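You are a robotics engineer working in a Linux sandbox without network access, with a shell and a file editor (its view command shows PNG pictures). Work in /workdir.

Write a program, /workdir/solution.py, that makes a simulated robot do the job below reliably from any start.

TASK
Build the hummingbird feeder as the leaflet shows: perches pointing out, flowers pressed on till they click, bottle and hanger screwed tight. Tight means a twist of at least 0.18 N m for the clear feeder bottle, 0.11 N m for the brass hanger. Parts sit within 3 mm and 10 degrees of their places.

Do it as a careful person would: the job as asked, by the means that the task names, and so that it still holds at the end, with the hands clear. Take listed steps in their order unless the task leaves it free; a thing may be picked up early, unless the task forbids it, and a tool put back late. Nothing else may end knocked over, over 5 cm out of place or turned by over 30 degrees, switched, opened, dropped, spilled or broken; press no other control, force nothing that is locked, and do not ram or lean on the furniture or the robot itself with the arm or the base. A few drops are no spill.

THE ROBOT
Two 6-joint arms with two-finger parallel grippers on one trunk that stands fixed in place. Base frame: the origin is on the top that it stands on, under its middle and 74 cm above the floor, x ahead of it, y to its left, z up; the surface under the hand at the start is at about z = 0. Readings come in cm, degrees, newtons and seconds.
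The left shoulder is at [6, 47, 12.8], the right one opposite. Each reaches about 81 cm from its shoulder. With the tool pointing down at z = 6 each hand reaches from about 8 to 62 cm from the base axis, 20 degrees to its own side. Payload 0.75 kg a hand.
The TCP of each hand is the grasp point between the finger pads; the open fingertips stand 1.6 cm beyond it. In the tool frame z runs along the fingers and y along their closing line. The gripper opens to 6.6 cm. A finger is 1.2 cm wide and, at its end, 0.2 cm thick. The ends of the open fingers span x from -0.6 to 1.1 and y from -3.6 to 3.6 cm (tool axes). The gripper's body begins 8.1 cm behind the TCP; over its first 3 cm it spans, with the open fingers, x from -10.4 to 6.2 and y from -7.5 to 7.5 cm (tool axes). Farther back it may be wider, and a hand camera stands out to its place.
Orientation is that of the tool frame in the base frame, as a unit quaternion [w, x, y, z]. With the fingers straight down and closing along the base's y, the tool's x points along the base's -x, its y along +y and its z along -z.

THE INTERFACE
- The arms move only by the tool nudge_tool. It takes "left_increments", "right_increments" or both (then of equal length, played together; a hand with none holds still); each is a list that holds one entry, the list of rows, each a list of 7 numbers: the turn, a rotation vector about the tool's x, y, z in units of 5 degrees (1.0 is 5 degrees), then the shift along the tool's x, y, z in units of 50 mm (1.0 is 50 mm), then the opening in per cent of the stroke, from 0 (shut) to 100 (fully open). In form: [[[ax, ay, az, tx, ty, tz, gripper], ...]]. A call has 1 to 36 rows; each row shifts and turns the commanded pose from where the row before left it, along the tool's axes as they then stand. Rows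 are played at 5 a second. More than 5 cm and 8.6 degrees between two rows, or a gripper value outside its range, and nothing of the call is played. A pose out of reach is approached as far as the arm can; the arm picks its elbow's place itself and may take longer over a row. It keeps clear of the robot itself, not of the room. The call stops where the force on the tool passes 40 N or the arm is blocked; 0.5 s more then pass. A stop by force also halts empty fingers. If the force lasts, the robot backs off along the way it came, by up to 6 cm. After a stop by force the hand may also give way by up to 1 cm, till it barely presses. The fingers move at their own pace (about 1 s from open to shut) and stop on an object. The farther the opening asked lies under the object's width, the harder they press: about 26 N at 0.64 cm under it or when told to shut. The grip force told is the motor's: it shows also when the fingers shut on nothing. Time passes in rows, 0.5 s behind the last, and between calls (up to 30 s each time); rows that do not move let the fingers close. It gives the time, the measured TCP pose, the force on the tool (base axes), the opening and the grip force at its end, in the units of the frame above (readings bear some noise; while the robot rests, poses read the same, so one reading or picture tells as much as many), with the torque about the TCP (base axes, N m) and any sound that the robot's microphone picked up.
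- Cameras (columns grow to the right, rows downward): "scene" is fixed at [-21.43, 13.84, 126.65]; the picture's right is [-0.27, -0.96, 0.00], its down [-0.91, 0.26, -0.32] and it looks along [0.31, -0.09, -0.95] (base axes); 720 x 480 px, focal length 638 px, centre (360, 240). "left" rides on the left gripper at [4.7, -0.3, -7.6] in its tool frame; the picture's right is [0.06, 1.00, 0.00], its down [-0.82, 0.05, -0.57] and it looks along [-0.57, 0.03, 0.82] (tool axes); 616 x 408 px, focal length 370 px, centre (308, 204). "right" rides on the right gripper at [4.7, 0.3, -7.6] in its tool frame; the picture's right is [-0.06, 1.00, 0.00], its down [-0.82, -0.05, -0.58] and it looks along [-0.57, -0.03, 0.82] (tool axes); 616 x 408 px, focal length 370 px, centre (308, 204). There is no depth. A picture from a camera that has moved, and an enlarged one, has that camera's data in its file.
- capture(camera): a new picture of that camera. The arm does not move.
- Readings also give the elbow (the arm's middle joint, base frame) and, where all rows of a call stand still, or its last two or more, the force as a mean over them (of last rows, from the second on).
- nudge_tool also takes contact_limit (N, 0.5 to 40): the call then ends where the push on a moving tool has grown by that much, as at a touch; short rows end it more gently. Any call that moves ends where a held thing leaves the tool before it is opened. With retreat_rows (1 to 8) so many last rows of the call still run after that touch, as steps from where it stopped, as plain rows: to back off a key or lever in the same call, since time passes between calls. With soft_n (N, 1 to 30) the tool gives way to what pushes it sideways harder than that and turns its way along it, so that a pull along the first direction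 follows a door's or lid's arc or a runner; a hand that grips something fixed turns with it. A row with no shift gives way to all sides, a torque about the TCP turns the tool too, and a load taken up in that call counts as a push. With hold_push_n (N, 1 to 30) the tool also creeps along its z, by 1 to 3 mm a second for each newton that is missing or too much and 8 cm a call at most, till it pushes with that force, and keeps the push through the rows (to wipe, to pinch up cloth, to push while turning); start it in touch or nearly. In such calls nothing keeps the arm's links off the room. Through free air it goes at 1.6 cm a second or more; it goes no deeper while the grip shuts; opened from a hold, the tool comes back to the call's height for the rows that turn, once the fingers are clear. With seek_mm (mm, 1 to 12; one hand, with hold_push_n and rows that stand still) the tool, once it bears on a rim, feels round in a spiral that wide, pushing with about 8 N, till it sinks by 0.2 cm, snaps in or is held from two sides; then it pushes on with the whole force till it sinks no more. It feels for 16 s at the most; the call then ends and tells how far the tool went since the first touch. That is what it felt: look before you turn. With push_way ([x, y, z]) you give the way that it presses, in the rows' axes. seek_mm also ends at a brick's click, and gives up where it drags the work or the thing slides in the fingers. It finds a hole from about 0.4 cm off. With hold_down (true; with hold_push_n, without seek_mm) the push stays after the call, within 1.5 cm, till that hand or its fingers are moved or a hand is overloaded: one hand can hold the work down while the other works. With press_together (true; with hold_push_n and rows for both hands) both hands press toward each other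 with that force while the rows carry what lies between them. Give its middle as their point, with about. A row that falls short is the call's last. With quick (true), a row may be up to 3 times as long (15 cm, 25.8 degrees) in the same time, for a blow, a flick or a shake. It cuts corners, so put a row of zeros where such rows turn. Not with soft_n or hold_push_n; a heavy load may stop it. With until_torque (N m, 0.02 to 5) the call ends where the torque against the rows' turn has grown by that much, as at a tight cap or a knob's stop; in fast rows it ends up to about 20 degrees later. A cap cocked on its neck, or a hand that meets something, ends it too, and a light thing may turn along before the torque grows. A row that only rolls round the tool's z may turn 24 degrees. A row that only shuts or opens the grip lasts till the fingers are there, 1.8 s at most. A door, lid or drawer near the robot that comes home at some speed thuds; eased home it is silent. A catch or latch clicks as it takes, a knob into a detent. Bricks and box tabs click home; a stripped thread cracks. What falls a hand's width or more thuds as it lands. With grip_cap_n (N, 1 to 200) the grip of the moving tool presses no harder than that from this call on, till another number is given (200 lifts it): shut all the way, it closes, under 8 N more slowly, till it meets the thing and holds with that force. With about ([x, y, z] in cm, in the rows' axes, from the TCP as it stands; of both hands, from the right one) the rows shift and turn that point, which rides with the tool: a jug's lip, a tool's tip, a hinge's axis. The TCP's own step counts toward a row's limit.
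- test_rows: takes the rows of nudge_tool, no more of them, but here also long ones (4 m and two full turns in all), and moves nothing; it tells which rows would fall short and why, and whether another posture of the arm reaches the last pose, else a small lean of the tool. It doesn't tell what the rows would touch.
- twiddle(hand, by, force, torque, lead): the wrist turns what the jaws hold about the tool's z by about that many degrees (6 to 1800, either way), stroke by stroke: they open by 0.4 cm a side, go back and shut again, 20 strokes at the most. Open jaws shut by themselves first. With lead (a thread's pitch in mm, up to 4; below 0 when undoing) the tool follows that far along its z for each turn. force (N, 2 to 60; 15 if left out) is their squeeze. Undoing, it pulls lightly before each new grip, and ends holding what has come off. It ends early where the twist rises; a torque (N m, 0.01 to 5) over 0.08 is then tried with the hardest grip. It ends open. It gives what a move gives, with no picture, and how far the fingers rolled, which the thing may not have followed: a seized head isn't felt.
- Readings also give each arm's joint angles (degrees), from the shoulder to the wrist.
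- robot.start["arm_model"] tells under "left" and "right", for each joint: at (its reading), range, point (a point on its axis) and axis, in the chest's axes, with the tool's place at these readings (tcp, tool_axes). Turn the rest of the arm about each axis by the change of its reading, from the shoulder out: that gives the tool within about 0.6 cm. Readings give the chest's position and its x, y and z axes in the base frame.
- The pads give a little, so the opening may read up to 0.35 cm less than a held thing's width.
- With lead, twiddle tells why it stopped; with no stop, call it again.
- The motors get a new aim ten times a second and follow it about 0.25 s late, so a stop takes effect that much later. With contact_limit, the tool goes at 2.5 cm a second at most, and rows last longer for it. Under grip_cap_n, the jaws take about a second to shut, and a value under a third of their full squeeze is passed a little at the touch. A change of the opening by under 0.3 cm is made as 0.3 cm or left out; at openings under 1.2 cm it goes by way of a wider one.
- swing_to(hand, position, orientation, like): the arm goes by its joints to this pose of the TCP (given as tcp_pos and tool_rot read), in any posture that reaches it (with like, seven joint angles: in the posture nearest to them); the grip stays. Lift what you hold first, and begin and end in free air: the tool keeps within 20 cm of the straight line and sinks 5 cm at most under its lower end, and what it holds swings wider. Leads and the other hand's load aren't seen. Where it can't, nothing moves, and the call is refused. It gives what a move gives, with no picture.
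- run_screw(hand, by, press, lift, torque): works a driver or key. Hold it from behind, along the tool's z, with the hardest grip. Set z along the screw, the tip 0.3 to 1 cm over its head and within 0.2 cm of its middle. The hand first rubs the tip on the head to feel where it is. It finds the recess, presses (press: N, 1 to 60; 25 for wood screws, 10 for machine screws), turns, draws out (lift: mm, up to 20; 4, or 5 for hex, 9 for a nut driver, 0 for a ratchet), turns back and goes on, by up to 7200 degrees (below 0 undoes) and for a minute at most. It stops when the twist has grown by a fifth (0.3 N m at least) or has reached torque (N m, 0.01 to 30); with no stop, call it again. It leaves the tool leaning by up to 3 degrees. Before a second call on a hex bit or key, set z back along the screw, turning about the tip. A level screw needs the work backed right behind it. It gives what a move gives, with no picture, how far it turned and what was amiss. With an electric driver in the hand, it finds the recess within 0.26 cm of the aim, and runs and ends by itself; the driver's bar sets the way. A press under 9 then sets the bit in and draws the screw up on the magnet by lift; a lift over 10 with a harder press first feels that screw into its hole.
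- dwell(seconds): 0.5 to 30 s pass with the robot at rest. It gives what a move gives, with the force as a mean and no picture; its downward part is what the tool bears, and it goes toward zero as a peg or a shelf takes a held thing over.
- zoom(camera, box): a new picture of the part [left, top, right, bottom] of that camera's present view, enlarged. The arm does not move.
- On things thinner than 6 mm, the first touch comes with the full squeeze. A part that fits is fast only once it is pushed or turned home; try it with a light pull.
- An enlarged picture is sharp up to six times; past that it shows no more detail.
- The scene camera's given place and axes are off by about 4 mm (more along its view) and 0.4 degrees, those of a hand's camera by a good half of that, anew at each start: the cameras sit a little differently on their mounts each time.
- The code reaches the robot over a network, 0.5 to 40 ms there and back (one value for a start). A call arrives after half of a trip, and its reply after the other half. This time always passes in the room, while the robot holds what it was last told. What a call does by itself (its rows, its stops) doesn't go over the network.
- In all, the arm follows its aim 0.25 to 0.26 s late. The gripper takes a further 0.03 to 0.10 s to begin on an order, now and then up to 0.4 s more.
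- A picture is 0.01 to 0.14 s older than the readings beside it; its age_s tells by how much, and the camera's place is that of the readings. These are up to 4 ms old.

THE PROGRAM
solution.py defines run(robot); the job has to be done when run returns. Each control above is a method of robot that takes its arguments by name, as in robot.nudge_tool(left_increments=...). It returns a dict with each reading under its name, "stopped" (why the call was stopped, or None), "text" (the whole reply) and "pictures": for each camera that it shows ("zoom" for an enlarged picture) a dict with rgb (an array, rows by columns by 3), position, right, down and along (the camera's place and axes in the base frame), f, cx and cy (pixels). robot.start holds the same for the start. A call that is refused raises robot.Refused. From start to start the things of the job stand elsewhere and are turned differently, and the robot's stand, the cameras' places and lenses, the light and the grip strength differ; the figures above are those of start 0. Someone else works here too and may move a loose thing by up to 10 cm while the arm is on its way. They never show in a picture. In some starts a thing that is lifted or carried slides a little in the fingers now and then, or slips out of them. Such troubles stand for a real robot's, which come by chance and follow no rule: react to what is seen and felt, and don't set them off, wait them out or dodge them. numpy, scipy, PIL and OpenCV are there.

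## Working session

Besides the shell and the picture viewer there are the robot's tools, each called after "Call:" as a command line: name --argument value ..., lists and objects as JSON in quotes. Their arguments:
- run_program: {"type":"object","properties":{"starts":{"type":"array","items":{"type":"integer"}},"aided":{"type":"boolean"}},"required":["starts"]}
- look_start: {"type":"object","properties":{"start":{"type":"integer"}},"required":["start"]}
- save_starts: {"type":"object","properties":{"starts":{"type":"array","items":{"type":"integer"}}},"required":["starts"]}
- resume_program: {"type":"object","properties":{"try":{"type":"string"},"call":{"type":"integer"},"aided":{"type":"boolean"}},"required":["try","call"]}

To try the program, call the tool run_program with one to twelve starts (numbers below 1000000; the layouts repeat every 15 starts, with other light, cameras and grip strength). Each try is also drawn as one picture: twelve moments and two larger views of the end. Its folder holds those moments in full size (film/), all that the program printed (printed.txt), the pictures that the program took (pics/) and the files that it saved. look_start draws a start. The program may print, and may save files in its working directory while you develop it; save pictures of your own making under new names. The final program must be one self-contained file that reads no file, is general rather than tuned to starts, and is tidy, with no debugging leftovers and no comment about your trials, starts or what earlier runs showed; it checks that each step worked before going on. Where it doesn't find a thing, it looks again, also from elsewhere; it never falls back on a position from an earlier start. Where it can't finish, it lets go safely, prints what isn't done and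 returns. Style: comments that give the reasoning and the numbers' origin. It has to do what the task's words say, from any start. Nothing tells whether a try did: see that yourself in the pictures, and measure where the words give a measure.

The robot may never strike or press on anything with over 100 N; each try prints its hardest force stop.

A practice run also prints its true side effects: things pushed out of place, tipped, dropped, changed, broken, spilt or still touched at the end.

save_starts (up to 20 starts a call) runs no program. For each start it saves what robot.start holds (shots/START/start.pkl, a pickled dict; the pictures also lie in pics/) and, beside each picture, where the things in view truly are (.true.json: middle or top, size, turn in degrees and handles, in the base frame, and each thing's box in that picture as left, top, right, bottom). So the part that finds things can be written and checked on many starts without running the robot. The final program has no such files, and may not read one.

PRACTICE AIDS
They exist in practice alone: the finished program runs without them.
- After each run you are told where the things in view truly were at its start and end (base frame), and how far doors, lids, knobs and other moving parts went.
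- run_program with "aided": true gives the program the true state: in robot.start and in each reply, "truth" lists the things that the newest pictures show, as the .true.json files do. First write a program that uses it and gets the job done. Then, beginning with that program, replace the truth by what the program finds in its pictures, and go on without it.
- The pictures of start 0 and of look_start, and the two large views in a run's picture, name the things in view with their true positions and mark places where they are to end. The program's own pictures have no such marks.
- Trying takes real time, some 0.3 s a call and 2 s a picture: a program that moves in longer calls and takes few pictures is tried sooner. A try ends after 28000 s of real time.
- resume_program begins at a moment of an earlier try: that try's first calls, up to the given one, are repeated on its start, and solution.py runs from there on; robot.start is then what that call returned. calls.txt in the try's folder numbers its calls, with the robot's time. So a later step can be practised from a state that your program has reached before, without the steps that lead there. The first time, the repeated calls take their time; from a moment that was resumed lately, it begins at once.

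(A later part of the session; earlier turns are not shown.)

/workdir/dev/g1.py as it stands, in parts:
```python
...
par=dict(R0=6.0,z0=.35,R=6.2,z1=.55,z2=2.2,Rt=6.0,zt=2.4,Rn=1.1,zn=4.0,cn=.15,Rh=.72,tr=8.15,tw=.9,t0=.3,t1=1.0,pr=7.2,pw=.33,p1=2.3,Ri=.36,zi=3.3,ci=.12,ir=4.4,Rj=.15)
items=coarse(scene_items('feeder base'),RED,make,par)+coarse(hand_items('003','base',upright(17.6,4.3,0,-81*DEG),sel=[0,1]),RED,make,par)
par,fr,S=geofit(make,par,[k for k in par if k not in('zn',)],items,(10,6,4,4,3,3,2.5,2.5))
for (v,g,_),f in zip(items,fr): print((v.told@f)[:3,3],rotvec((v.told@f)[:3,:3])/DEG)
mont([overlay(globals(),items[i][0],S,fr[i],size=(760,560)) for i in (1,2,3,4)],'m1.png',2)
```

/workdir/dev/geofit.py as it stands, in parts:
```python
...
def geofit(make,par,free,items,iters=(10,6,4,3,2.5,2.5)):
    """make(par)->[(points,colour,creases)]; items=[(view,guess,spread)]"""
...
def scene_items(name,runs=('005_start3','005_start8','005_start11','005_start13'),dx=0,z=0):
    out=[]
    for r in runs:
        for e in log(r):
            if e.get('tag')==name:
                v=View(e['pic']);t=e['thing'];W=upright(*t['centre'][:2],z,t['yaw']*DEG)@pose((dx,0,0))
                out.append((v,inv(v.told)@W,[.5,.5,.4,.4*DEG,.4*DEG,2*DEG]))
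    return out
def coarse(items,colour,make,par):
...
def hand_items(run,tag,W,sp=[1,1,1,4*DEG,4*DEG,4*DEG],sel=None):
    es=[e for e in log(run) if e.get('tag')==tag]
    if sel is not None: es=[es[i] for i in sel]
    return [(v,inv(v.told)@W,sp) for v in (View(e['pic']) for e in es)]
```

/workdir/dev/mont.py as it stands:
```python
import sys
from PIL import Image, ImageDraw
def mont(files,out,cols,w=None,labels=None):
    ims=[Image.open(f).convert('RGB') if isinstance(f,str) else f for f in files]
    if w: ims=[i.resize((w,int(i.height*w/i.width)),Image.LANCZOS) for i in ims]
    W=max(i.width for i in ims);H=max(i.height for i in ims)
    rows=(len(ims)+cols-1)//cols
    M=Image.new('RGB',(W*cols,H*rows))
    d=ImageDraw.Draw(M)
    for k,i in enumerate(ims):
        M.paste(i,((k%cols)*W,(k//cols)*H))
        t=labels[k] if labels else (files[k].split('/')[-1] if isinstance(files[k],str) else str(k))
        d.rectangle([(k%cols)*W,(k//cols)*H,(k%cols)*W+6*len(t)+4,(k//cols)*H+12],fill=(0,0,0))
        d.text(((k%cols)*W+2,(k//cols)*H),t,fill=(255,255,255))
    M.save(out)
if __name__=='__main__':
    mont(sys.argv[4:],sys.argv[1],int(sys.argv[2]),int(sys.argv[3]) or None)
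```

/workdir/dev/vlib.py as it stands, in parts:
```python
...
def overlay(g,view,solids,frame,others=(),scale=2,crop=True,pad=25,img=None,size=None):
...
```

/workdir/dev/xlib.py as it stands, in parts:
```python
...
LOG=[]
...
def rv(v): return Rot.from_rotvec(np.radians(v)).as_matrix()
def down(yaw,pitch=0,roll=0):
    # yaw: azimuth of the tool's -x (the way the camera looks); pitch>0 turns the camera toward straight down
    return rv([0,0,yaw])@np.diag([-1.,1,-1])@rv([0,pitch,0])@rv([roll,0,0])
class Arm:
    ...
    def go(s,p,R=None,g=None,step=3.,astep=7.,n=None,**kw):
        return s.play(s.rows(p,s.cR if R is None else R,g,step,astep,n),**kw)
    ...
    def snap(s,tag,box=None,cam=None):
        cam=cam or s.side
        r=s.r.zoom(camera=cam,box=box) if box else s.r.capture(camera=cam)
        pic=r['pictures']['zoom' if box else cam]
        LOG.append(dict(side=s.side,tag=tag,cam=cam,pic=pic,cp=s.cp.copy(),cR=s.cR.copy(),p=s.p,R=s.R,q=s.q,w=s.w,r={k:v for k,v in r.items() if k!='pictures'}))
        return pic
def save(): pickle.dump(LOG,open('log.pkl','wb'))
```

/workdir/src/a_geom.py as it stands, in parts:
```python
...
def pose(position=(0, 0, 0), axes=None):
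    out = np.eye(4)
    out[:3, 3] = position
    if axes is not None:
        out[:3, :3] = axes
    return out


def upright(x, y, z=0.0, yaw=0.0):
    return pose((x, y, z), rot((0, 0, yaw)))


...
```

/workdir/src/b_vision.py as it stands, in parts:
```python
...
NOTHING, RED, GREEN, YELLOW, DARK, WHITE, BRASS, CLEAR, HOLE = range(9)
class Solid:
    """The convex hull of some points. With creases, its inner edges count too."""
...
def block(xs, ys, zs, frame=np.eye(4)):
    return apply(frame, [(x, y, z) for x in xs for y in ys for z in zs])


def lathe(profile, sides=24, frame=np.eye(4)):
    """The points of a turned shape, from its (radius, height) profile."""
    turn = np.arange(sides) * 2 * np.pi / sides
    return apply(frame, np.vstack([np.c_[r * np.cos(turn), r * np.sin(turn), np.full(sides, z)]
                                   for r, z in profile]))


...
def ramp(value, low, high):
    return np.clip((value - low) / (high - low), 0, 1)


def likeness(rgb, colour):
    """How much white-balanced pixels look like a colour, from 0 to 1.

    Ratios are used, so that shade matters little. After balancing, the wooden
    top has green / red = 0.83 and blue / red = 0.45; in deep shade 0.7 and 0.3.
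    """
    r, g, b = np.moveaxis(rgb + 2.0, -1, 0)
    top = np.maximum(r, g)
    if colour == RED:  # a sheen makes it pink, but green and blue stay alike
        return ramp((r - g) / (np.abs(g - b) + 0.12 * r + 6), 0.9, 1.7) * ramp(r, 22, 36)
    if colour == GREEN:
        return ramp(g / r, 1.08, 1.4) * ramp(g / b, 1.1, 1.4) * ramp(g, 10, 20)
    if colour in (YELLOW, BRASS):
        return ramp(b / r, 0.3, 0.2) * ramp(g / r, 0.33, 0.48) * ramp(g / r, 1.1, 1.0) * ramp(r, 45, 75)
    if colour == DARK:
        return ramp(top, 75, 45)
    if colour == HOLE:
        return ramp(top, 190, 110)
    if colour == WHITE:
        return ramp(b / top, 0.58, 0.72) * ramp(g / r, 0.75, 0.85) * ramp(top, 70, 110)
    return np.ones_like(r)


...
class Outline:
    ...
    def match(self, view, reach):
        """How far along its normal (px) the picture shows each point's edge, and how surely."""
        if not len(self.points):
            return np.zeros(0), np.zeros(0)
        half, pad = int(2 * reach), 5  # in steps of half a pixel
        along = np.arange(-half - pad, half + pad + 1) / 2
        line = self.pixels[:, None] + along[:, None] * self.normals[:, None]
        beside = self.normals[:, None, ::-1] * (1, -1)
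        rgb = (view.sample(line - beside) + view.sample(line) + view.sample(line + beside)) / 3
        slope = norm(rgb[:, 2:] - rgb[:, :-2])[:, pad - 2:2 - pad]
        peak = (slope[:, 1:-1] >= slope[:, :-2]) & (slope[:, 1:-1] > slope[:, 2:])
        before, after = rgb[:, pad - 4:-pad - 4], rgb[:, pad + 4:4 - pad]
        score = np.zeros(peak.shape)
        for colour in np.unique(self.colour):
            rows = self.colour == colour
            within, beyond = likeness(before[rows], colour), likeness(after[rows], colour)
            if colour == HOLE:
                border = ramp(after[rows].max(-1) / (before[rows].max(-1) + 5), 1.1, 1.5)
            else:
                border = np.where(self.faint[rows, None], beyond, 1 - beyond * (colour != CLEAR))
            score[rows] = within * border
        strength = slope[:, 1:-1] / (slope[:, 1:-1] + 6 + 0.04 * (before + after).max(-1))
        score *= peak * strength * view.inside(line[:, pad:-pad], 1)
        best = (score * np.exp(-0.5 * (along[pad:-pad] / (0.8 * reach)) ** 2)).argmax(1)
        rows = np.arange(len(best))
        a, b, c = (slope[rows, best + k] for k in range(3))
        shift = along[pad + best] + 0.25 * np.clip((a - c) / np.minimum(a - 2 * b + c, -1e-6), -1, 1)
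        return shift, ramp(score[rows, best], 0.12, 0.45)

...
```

View /workdir/dev/m1.png

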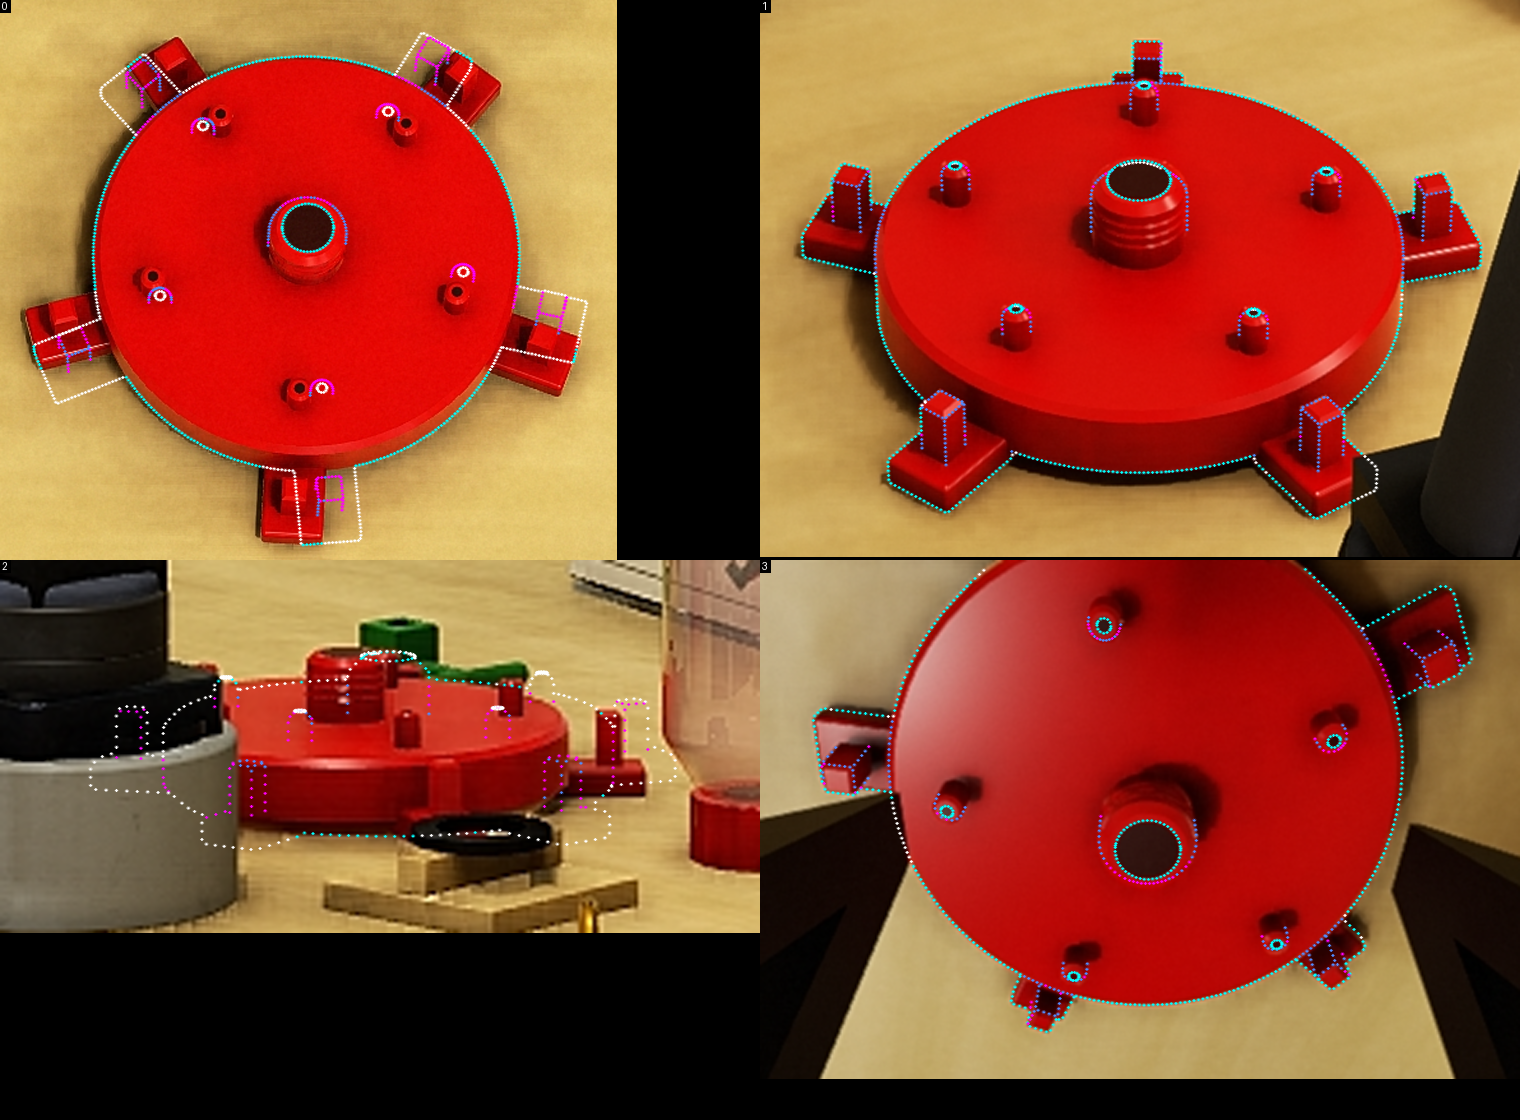

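```bash
cd /workdir/dev; python3 - <<'EOF'
import re
s=open('g1.py').read()
s=s.replace("items=coarse(scene_items('feeder base'),RED,make,par)+coarse(hand_items('003','base',upright(17.6,4.3,0,-81*DEG),sel=[0,1]),RED,make,par)",
"""par.update(zt=2.2,z2=2.0,cn=.3,t0=0.1,t1=.8,pr=7.3,ir=4.6,tr=8.3,p1=2.2,zi=3.2)
it=[(v,g@upright(0,0,0,-18*DEG),sp) for v,g,sp in scene_items('feeder base')]
items=coarse(it[:3],RED,make,par)+it[3:]+coarse(hand_items('003','base',upright(17.6,4.3,0,-99*DEG),sel=[0,1]),RED,make,par)
items+=coarse(hand_items('004','bottle',upright(17.6,4.3,0,-99*DEG),sel=[2,3]),RED,make,par)[:0]""")
s=s.replace("for (v,g,_),f in zip(items,fr): print","for (v,g,_),f in zip(items,fr): print")
s=s.replace("(1,2,3,4)],'m1.png',2)","(0,3)],'m1.png',2)")
open('g1.py','w').write(s)
EOF
python3 g1.py
cat > g2.py <<'EOF'
from geofit import *
def make(p):
    w=p['w'];F=pose((p['bx'],0,p['bz']),rot((np.pi/2,0,0)));r=p['br'];l=p['bl']
    return [(block((-w,w),(-w,w),(0,p['h'])),GREEN,True),
        (block((-p['hw'],p['hw']),(-p['hw'],p['hw']),(p['h'],p['h']+.01)),HOLE,False),
        (block((w,p['bx']),(-p['sw'],p['sw']),(p['s0'],p['s1'])),GREEN,False),
        (lathe([(r*np.cos(a),s*(l-r+r*np.sin(a))) for s in(-1,1) for a in (0,.5,1,1.4)],12,F),GREEN,False)]
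par=dict(w=.8,h=1.6,hw=.37,bx=3.15,bz=.35,br=.35,bl=2.1,sw=.3,s0=0.05,s1=.65)
items=coarse(scene_items('green perch',dx=-1.35)[:3],GREEN,make,par)+coarse(hand_items('004','perch',upright(18.2,21.4,0,-127*DEG)@pose((-1.35,0,0)),sel=[1]),GREEN,make,par)+coarse(hand_items('004','flower',upright(18.2,21.4,0,-127*DEG)@pose((-1.35,0,0)),sel=[1]),GREEN,make,par)
par,fr,S=geofit(make,par,list(par),items,(10,6,4,4,3,3,2.5,2.5))
ims=[overlay(globals(),items[i][0],S,fr[i],size=(500,380)) for i in (1,2,3)]
def make(p):
    S=[(lathe([(p['R'],0),(p['R'],p['z0'])]),YELLOW,False),(lathe([(p['Rw'],p['z0']),(p['Rw'],p['zw'])]),WHITE,False),(lathe([(p['Rh'],p['zw']),(p['Rh'],p['zw']+.01)],12),HOLE,False)]
    for k in range(5):
        S.append((lathe([(p['Rp'],p['z0']),(p['Rp'],p['z1']),(p['Rp']*.5,p['z2'])],16,upright(0,0,0,k*72*DEG)@pose((p['rp'],0,0))),YELLOW,False))
    return S
par=dict(R=.95,z0=1.3,Rw=.85,zw=1.5,Rh=.15,Rp=.52,z1=1.5,z2=1.6,rp=.85)
best=[]
for it in scene_items('yellow flower')[:3]:
    it=coarse([it],YELLOW,make,par)[0];S=[Solid(*r) for r in make(par)]
    c=[(Fit(it[0],S,it[1]@upright(0,0,0,a*DEG),it[2]).quality,a) for a in range(0,72,9)];print(max(c))
    best.append((it[0],it[1]@upright(0,0,0,max(c)[1]*DEG),it[2]))
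par,fr,S=geofit(make,par,[k for k in par if k not in('Rw',)],best,(6,4,4,3,3,2.5,2.5))
ims+=[overlay(globals(),best[i][0],S,fr[i],size=(500,380)) for i in (0,1,2)]
mont(ims,'m2.png',3)
EOF
python3 g2.py
```

```text
0.96 0.98 0.92 0.56 0.93 0.86 0.96 0.98 0.92 0.57 0.93 0.86 
{'R0': '5.690(0.092)', 'z0': '0.019(0.055)', 'R': '6.210(0.013)', 'z1': '0.490(0.017)', 'z2': '1.969(0.018)', 'Rt': '5.977(0.049)', 'zt': '2.218(0.046)', 'Rn': '1.123(0.016)', 'cn': '0.510(0.051)', 'Rh': '0.741(0.006)', 'tr': '8.278(0.017)', 'tw': '0.878(0.006)', 't0': '0.066(0.017)', 't1': '0.720(0.018)', 'pr': '7.307(0.015)', 'pw': '0.351(0.004)', 'p1': '2.193(0.015)', 'Ri': '0.343(0.010)', 'zi': '3.204(0.015)', 'ci': '0.195(0.027)', 'ir': '4.608(0.011)', 'Rj': '0.148(0.006)'}
[18.5   5.62 -0.49] [   0.01   -0.02 -131.59]
[15.56 -2.26  0.65] [ 0.25 -0.09 69.57]
[19.17  0.32  0.89] [ -0.09  -0.33 -93.07]
[16.43  4.97  2.01] [   0.1     0.06 -107.66]
[18.36  5.6  -0.1 ] [  0.52   2.82 -98.  ]
[18.47  5.39 -0.15] [  0.64   2.75 -97.95]
0.89 0.95 0.83 0.75 0.74 0.88 0.93 0.84 0.74 0.75 
{'w': '0.766(0.004)', 'h': '1.572(0.009)', 'hw': '0.392(0.004)', 'bx': '3.140(0.010)', 'bz': '0.374(0.014)', 'br': '0.357(0.002)', 'bl': '2.149(0.011)', 'sw': '0.323(0.016)', 's0': '0.074(0.017)', 's1': '0.538(0.018)'}
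(np.float64(0.5147164408894283), 0)
(np.float64(0.49484861466586616), 0)
(np.float64(0.5654709921137524), 0)
0.49 0.57 0.58 0.48 0.55 0.59 
{'R': '0.959(0.014)', 'z0': '1.354(0.036)', 'zw': '1.524(0.033)', 'Rh': '0.148(0.010)', 'Rp': '0.501(0.008)', 'z1': '1.559(0.030)', 'z2': '1.600(0.100)', 'rp': '0.866(0.006)'}
```

View /workdir/dev/m2.png

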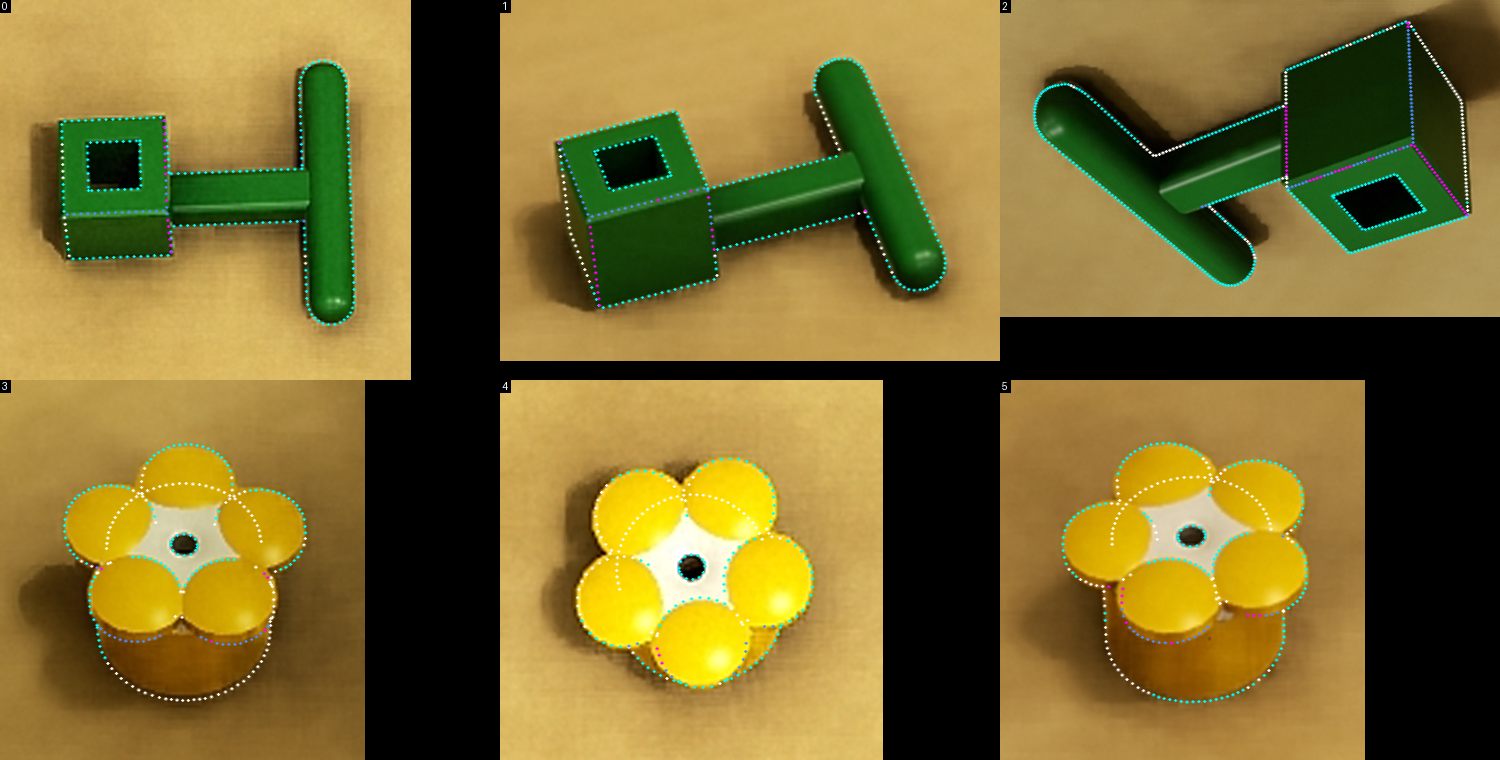

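```bash
cd /workdir/dev; python3 - <<'EOF'
s=open('../src/b_vision.py').read()
s=s.replace("ramp(g / r, 1.08, 1.4) * ramp(g / b, 1.1, 1.4) * ramp(g, 10, 20)","ramp(g / r, 0.88, 1.1) * ramp(g / b, 1.25, 1.6) * ramp(g, 7, 14)")
s=s.replace("ramp(b / r, 0.3, 0.2) * ramp(g / r, 0.33, 0.48)","ramp(b / r, 0.3, 0.12) * ramp(g / r, 0.33, 0.48)")
s=s.replace("np.where(self.faint[rows, None], beyond, 1 - beyond * (colour != CLEAR))","np.where(self.faint[rows, None] | (colour == CLEAR), beyond, ramp(within - beyond, 0.1, 0.6))")
open('../src/b_vision.py','w').write(s)
EOF
cat > g3.py <<'EOF'
from geofit import *
ims=[]
class Open(Solid): pass
def make(p):
    return [(lathe([(p['R0'],0),(p['R'],p['z0']),(p['R'],p['z1'])],48),RED,False),
        (lathe([(p['Rh'],p['zh']),(p['Rh'],p['zh']+.01)],24),HOLE,False),
        (lathe([(p['Ri'],p['z1']),(p['Ri'],p['z1']+.002)],48),HOLE,False)]
par=dict(R0=2.6,R=2.7,z0=.1,z1=2.0,Rh=.43,zh=2.0,Ri=2.4)
it=coarse(scene_items('red ant guard cup'),RED,make,par)+coarse(hand_items('004','cup',upright(17.8,-24.1),sel=[1]),RED,make,par)
par,fr,S=geofit(make,par,['R0','R','z0','Rh','zh','Ri'],it,(10,6,4,4,3,3,2.5,2.5))
ims+=[overlay(globals(),it[i][0],S,fr[i],size=(450,400)) for i in (-1,)]
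def make(p):
    return [(lathe([(p['Rc'],0),(p['Rc'],p['zc'])],32),RED,False),
      (lathe([(p['Rt'],p['z0']),(p['Rt'],p['z1']),(p['Rt']-.12,p['z1']+.1)],48),RED,False),
      (lathe([(p['Rs'],p['z1']),(p['Rs'],14.2-p['c']),(p['Rs']-p['c'],14.2)],16),RED,False),
      (lathe([(2.8,p['b0']),(2.8,p['b1'])],48),CLEAR,False)]
par=dict(Rc=1.85,zc=1.9,Rt=2.5,z0=10.4,z1=10.8,Rs=.4,c=.15,b0=3.4,b1=10.1)
it=coarse(scene_items('clear feeder bottle'),RED,lambda p:make(p)[:3],par)
it[3]=scene_items('clear feeder bottle')[3];v,g,sp=it[3];g=inv(v.told)@pose((2.03,-.93,2.01))@v.told@g;it[3]=(v,g,sp)
it+=coarse(hand_items('004','bottle',upright(19,-15.3),sel=[1,3]),RED,lambda p:make(p)[1:3],par)
par,fr,S=geofit(lambda p:make(p)[:3],par,['Rc','zc','Rt','z0','z1','Rs','c'],it,(10,6,4,4,3,3,2.5,2.5))
S=[Solid(*r) for r in make(par)]
ims+=[overlay(globals(),it[i][0],S,fr[i],size=(450,400)) for i in (0,3,5)]
def make(p):
    S=[(lathe([(p['R'],0),(p['R'],p['z1']),(p['R2'],p['z2'])],24),BRASS,False)]
    n=12
    for k in range(n):
        pts=[(np.cos(a)*(p['rr']+p['t']*np.cos(b)),p['t']*np.sin(b),p['zr']+np.sin(a)*(p['rr']+p['t']*np.cos(b))) for a in (k*2*np.pi/n,(k+1)*2*np.pi/n) for b in np.arange(6)*np.pi/3]
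        S.append((np.array(pts),BRASS,False))
    return S
par=dict(R=1.2,z1=1.4,R2=.3,z2=1.8,rr=1.1,t=.22,zr=2.88)
it=coarse(scene_items('brass hanger'),BRASS,make,par)+coarse(hand_items('004','hanger',upright(5,-30.2,0,-73*DEG),sel=[1]),BRASS,make,par)
par,fr,S=geofit(make,par,list(par),it,(10,6,4,4,3,3,2.5,2.5))
ims+=[overlay(globals(),it[i][0],S,fr[i],size=(450,400)) for i in (0,2,-1)]
def make(p):
    S=[];n=24
    return [(lathe([(1.9,0),(1.9,p['h'])],48),DARK,False),(lathe([(p['Ri'],p['h']),(p['Ri'],p['h']+.01)],32),CLEAR,False)]
par=dict(h=.4,Ri=1.2)
it=coarse(hand_items('004','gasket',upright(4.1,-14.1,1.8),sel=[1,3]),DARK,make,par)
par,fr,S=geofit(make,par,list(par),it,(10,6,4,4,3,3,2.5,2.5))
ims+=[overlay(globals(),it[i][0],S,fr[i],size=(450,400)) for i in (1,)]
mont(ims,'m2.png',4)
EOF
python3 g3.py
```

```text
0.99 0.91 1.00 0.93 0.99 0.91 1.00 0.93 
{'R0': '2.436(0.029)', 'R': '2.686(0.006)', 'z0': '0.209(0.008)', 'Rh': '0.430(0.100)', 'zh': '2.000(0.100)', 'Ri': '2.402(0.006)'}
0.72 0.73 0.49 0.93 0.69 0.77 0.72 0.73 0.49 0.93 0.69 0.77 
{'Rc': '2.067(0.012)', 'zc': '1.415(0.033)', 'Rt': '2.505(0.007)', 'z0': '10.547(0.024)', 'z1': '11.038(0.021)', 'Rs': '0.391(0.004)', 'c': '0.159(0.029)'}
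0.94 0.95 0.92 0.88 0.94 0.95 0.92 0.88 
{'R': '1.223(0.005)', 'z1': '1.437(0.016)', 'R2': '0.300(0.100)', 'z2': '1.800(0.100)', 'rr': '1.124(0.007)', 't': '0.219(0.003)', 'zr': '2.854(0.015)'}
1.00 0.98 0.99 0.98 
{'h': '0.379(0.009)', 'Ri': '1.205(0.003)'}
```

View /workdir/dev/m2.png

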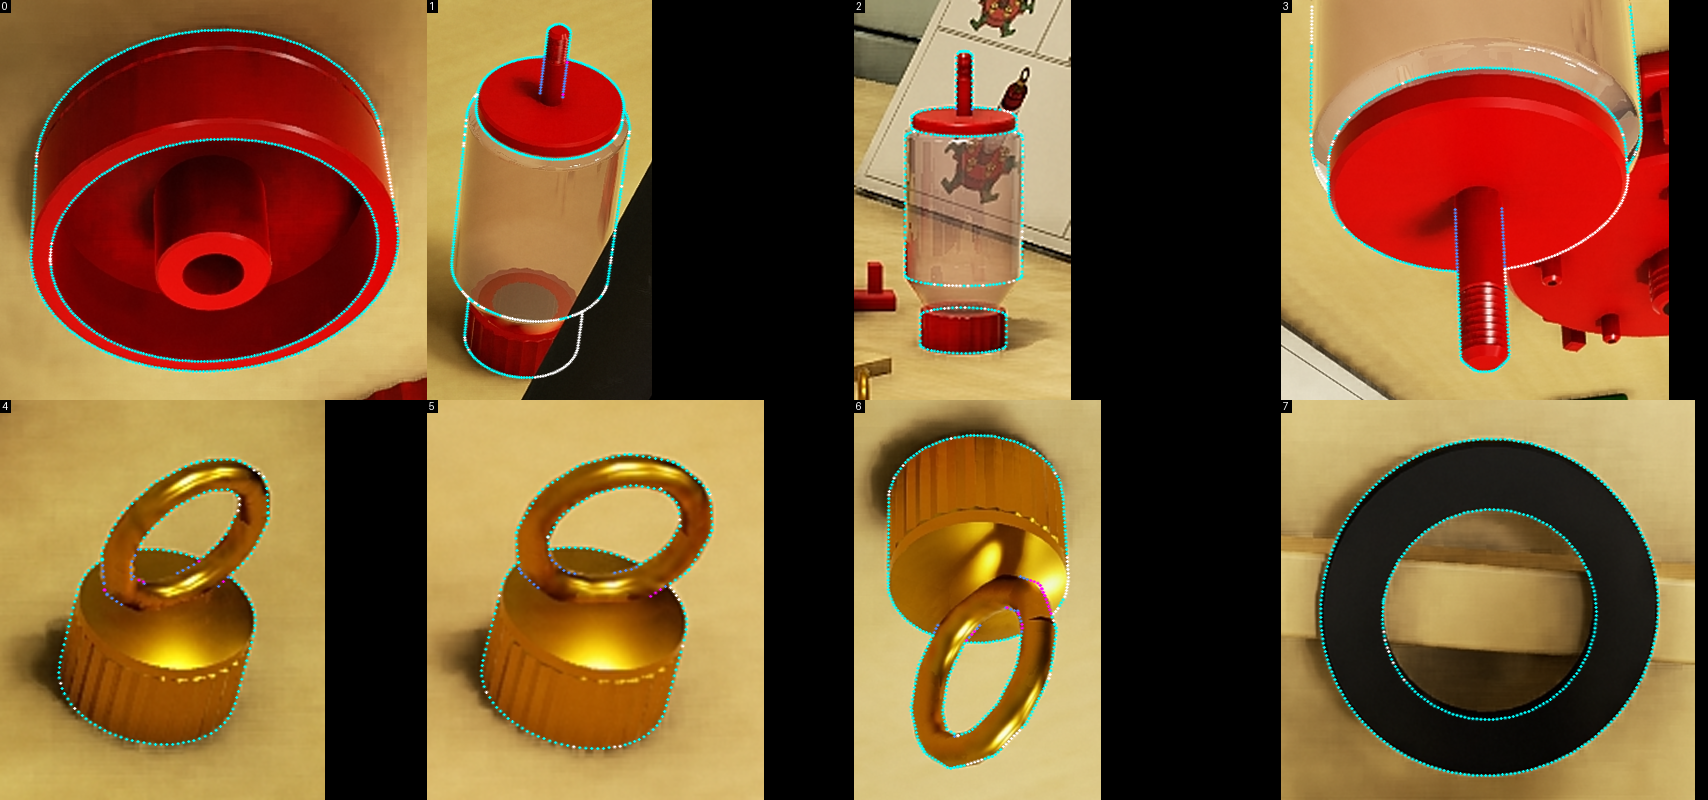

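```bash
cd /workdir
cat > dev/x4.py <<'EOF'
def run(robot):
    T={t['name']:t for t in robot.start['truth']}
    LOG.append(dict(start={k:v for k,v in robot.start.items() if k!='pictures'}))
    B=np.array(T['feeder base']['centre']);rng=np.random.default_rng(1)
    for side,sg in (('left',1),('right',-1)):
        A=Arm(robot,side)
        A.go([22,sg*25,24],down(-sg*70))
        az=np.degrees(np.arctan2(B[1]-sg*47,B[0]-6))
        for dy in (0,0,0,45,90,135,160,90,0,-45,-90,-135,-160,-90,0,0):
            yaw=az+dy;R=down(yaw,rng.uniform(-5,20),rng.uniform(-10,10))
            ray=np.array([-0.36,0,0.93]);dist=rng.uniform(25,30)
            p=B-R@(np.array([4.7,0,-7.6])+ray*dist)+rng.uniform(-1.5,1.5,3);p[2]=max(p[2],17.5);p[0]=max(p[0],14)
            A.go(p,R);A.go(p,R);A.snap('a')
        R=down(az,10);p=np.array([B[0],B[1],17.5])
        for k in range(6):
            for s in (1,-1):
                d=np.zeros(6);d[k]=s*(1.5 if k<3 else 6)
                A.go(p+d[:3],rv(d[3:])@R);A.go(p,R);A.snap('b')
        for r,z,pit,a in ((25,14,-15,0),(30,9,-20,0),(28,20,-5,25),(32,14,-10,-15),(25,8,-25,20)):
            h=np.radians(az+sg*a);p=np.array([6+r*np.cos(h),sg*47+r*np.sin(h),z+(9 if side=='right' and z<17 else 0)])
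            A.go([p[0],p[1],max(p[2],17.5)]);A.go(p,down(np.degrees(np.arctan2(*(B-p)[1::-1])),pit));A.go(p);A.snap('c')
        A.go([22,sg*25,22],down(-sg*70));A.go([33,sg*45,22],down(0))
    save()
EOF
cat dev/xlib.py dev/x4.py > solution.py
```

```text
(no output)
```

Call:
run_program --starts '[3,4,18]' --aided true

```text
start 3: the program ran to its end; ended at 184 s after 214 calls; force stops 0; side effects: none; picture: runs/006_start3/film.png
truly, at the start (base frame, cm): feeder base middle [17.4, 5.7, 2.0], turned -114.0 degrees; green perch middle [21.0, 21.4, 0.8], turned -98.0 degrees; green perch middle [18.1, 29.5, 0.8], turned -88.0 degrees; green perch middle [25.4, 36.8, 0.8], turned -59.0 degrees; green perch middle [31.8, 21.6, 0.8], turned -95.0 degrees; green perch middle [30.2, 28.7, 0.8], turned -86.0 degrees; black gasket middle [3.3, -18.2, 2.0], turned -69.0 degrees; red ant guard cup middle [14.7, -30.7, 1.0], turned -95.0 degrees; yellow flower middle [3.2, 9.0, 0.8], turned -104.0 degrees; yellow flower middle [3.7, 19.7, 0.8], turned -94.0 degrees; yellow flower middle [-0.6, 24.9, 0.8], turned -67.0 degrees; yellow flower middle [11.4, 19.9, 0.8], turned -82.0 degrees; yellow flower middle [10.5, 28.7, 0.8], turned -116.0 degrees; clear feeder bottle middle [20.3, -20.0, 7.1], turned -68.0 degrees; brass hanger middle [6.8, -30.2, 2.1], turned -98.0 degrees; leaflet middle [51.5, -7.1, 13.3], turned -88.0 degrees
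truly, at the end (base frame, cm): feeder base middle [17.4, 5.7, 2.0], turned -114.0 degrees; green perch middle [21.0, 21.4, 0.8], turned -98.0 degrees; green perch middle [18.1, 29.5, 0.8], turned -88.0 degrees; green perch middle [25.4, 36.8, 0.8], turned -59.0 degrees; green perch middle [31.8, 21.6, 0.8], turned -95.0 degrees; green perch middle [30.2, 28.7, 0.8], turned -86.0 degrees; black gasket middle [3.3, -18.2, 2.0], turned -69.0 degrees; red ant guard cup middle [14.7, -30.7, 1.0], turned -95.0 degrees; yellow flower middle [3.2, 9.0, 0.8], turned -104.0 degrees; yellow flower middle [3.7, 19.7, 0.8], turned -94.0 degrees; yellow flower middle [-0.6, 24.9, 0.8], turned -67.0 degrees; yellow flower middle [11.4, 19.9, 0.8], turned -82.0 degrees; yellow flower middle [10.5, 28.7, 0.8], turned -116.0 degrees; clear feeder bottle middle [29.3, -21.8, 2.8], turned -101.0 degrees; brass hanger middle [6.8, -30.2, 2.1], turned -98.0 degrees; leaflet middle [51.5, -7.1, 13.3], turned -88.0 degrees

start 4: the program ran to its end; ended at 180 s after 214 calls; force stops 0; side effects: none; picture: runs/006_start4/film.png
truly, at the start (base frame, cm): feeder base middle [16.5, 5.2, 2.0], turned -75.0 degrees; green perch middle [16.7, 22.3, 0.8], turned -106.0 degrees; green perch middle [18.7, 29.7, 0.8], turned -82.0 degrees; green perch middle [12.1, 34.3, 0.8], turned -100.0 degrees; green perch middle [35.3, 20.6, 0.8], turned -104.0 degrees; green perch middle [30.1, 28.9, 0.8], turned -74.0 degrees; black gasket middle [2.8, -11.0, 2.0], turned -58.0 degrees; red ant guard cup middle [21.8, -25.3, 1.0], turned -100.0 degrees; yellow flower middle [-1.3, 11.0, 0.8], turned -66.0 degrees; yellow flower middle [0.6, 19.6, 0.8], turned -93.0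 degrees; yellow flower middle [1.1, 25.9, 0.8], turned -105.0 degrees; yellow flower middle [7.4, 19.8, 0.8], turned -89.0 degrees; yellow flower middle [6.2, 25.3, 0.8], turned -94.0 degrees; clear feeder bottle middle [23.7, -13.6, 7.1], turned -102.0 degrees; brass hanger middle [6.5, -28.5, 2.1], turned -62.0 degrees; leaflet middle [47.7, -8.1, 13.3], turned -83.0 degrees
truly, at the end (base frame, cm): feeder base middle [16.5, 5.2, 2.0], turned -75.0 degrees; green perch middle [16.7, 22.3, 0.8], turned -106.0 degrees; green perch middle [18.7, 29.7, 0.8], turned -82.0 degrees; green perch middle [12.1, 34.3, 0.8], turned -100.0 degrees; green perch middle [35.3, 20.6, 0.8], turned -104.0 degrees; green perch middle [30.1, 28.9, 0.8], turned -74.0 degrees; black gasket middle [2.8, -11.0, 2.0], turned -58.0 degrees; red ant guard cup middle [21.8, -25.3, 1.0], turned -100.0 degrees; yellow flower middle [-1.3, 11.0, 0.8], turned -66.0 degrees; yellow flower middle [0.6, 19.6, 0.8], turned -93.0 degrees; yellow flower middle [1.1, 25.9, 0.8], turned -105.0 degrees; yellow flower middle [7.4, 19.8, 0.8], turned -89.0 degrees; yellow flower middle [6.2, 25.3, 0.8], turned -94.0 degrees; clear feeder bottle middle [23.7, -13.6, 7.1], turned -102.0 degrees; brass hanger middle [6.5, -28.5, 2.1], turned -62.0 degrees; leaflet middle [47.7, -8.1, 13.3], turned -83.0 degrees

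start 18: the program ran to its end; ended at 180 s after 214 calls; force stops 0; side effects: none; picture: runs/006_start18/film.png
truly, at the start (base frame, cm): feeder base middle [17.4, 5.7, 2.0], turned -114.0 degrees; green perch middle [21.0, 21.4, 0.8], turned -98.0 degrees; green perch middle [18.1, 29.5, 0.8], turned -88.0 degrees; green perch middle [25.4, 36.8, 0.8], turned -59.0 degrees; green perch middle [31.8, 21.6, 0.8], turned -95.0 degrees; green perch middle [30.2, 28.7, 0.8], turned -86.0 degrees; black gasket middle [3.3, -18.2, 2.0], turned -69.0 degrees; red ant guard cup middle [14.7, -30.7, 1.0], turned -95.0 degrees; yellow flower middle [3.2, 9.0, 0.8], turned -104.0 degrees; yellow flower middle [3.7, 19.7, 0.8], turned -94.0 degrees; yellow flower middle [-0.6, 24.9, 0.8], turned -67.0 degrees; yellow flower middle [11.4, 19.9, 0.8], turned -82.0 degrees; yellow flower middle [10.5, 28.7, 0.8], turned -116.0 degrees; clear feeder bottle middle [20.3, -20.0, 7.1], turned -68.0 degrees; brass hanger middle [6.8, -30.2, 2.1], turned -98.0 degrees; leaflet middle [51.5, -7.1, 13.3], turned -88.0 degrees
truly, at the end (base frame, cm): feeder base middle [17.4, 5.7, 2.0], turned -114.0 degrees; green perch middle [21.0, 21.4, 0.8], turned -98.0 degrees; green perch middle [18.1, 29.5, 0.8], turned -88.0 degrees; green perch middle [25.4, 36.8, 0.8], turned -59.0 degrees; green perch middle [31.8, 21.6, 0.8], turned -95.0 degrees; green perch middle [30.2, 28.7, 0.8], turned -86.0 degrees; black gasket middle [3.3, -18.2, 2.0], turned -69.0 degrees; red ant guard cup middle [14.7, -30.7, 1.0], turned -95.0 degrees; yellow flower middle [3.2, 9.0, 0.8], turned -104.0 degrees; yellow flower middle [3.7, 19.7, 0.8], turned -94.0 degrees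; yellow flower middle [-0.6, 24.9, 0.8], turned -67.0 degrees; yellow flower middle [11.4, 19.9, 0.8], turned -82.0 degrees; yellow flower middle [10.5, 28.7, 0.8], turned -116.0 degrees; clear feeder bottle middle [29.5, -20.9, 2.8], turned -96.0 degrees; brass hanger middle [6.8, -30.2, 2.1], turned -98.0 degrees; leaflet middle [51.5, -7.1, 13.3], turned -88.0 degrees
```

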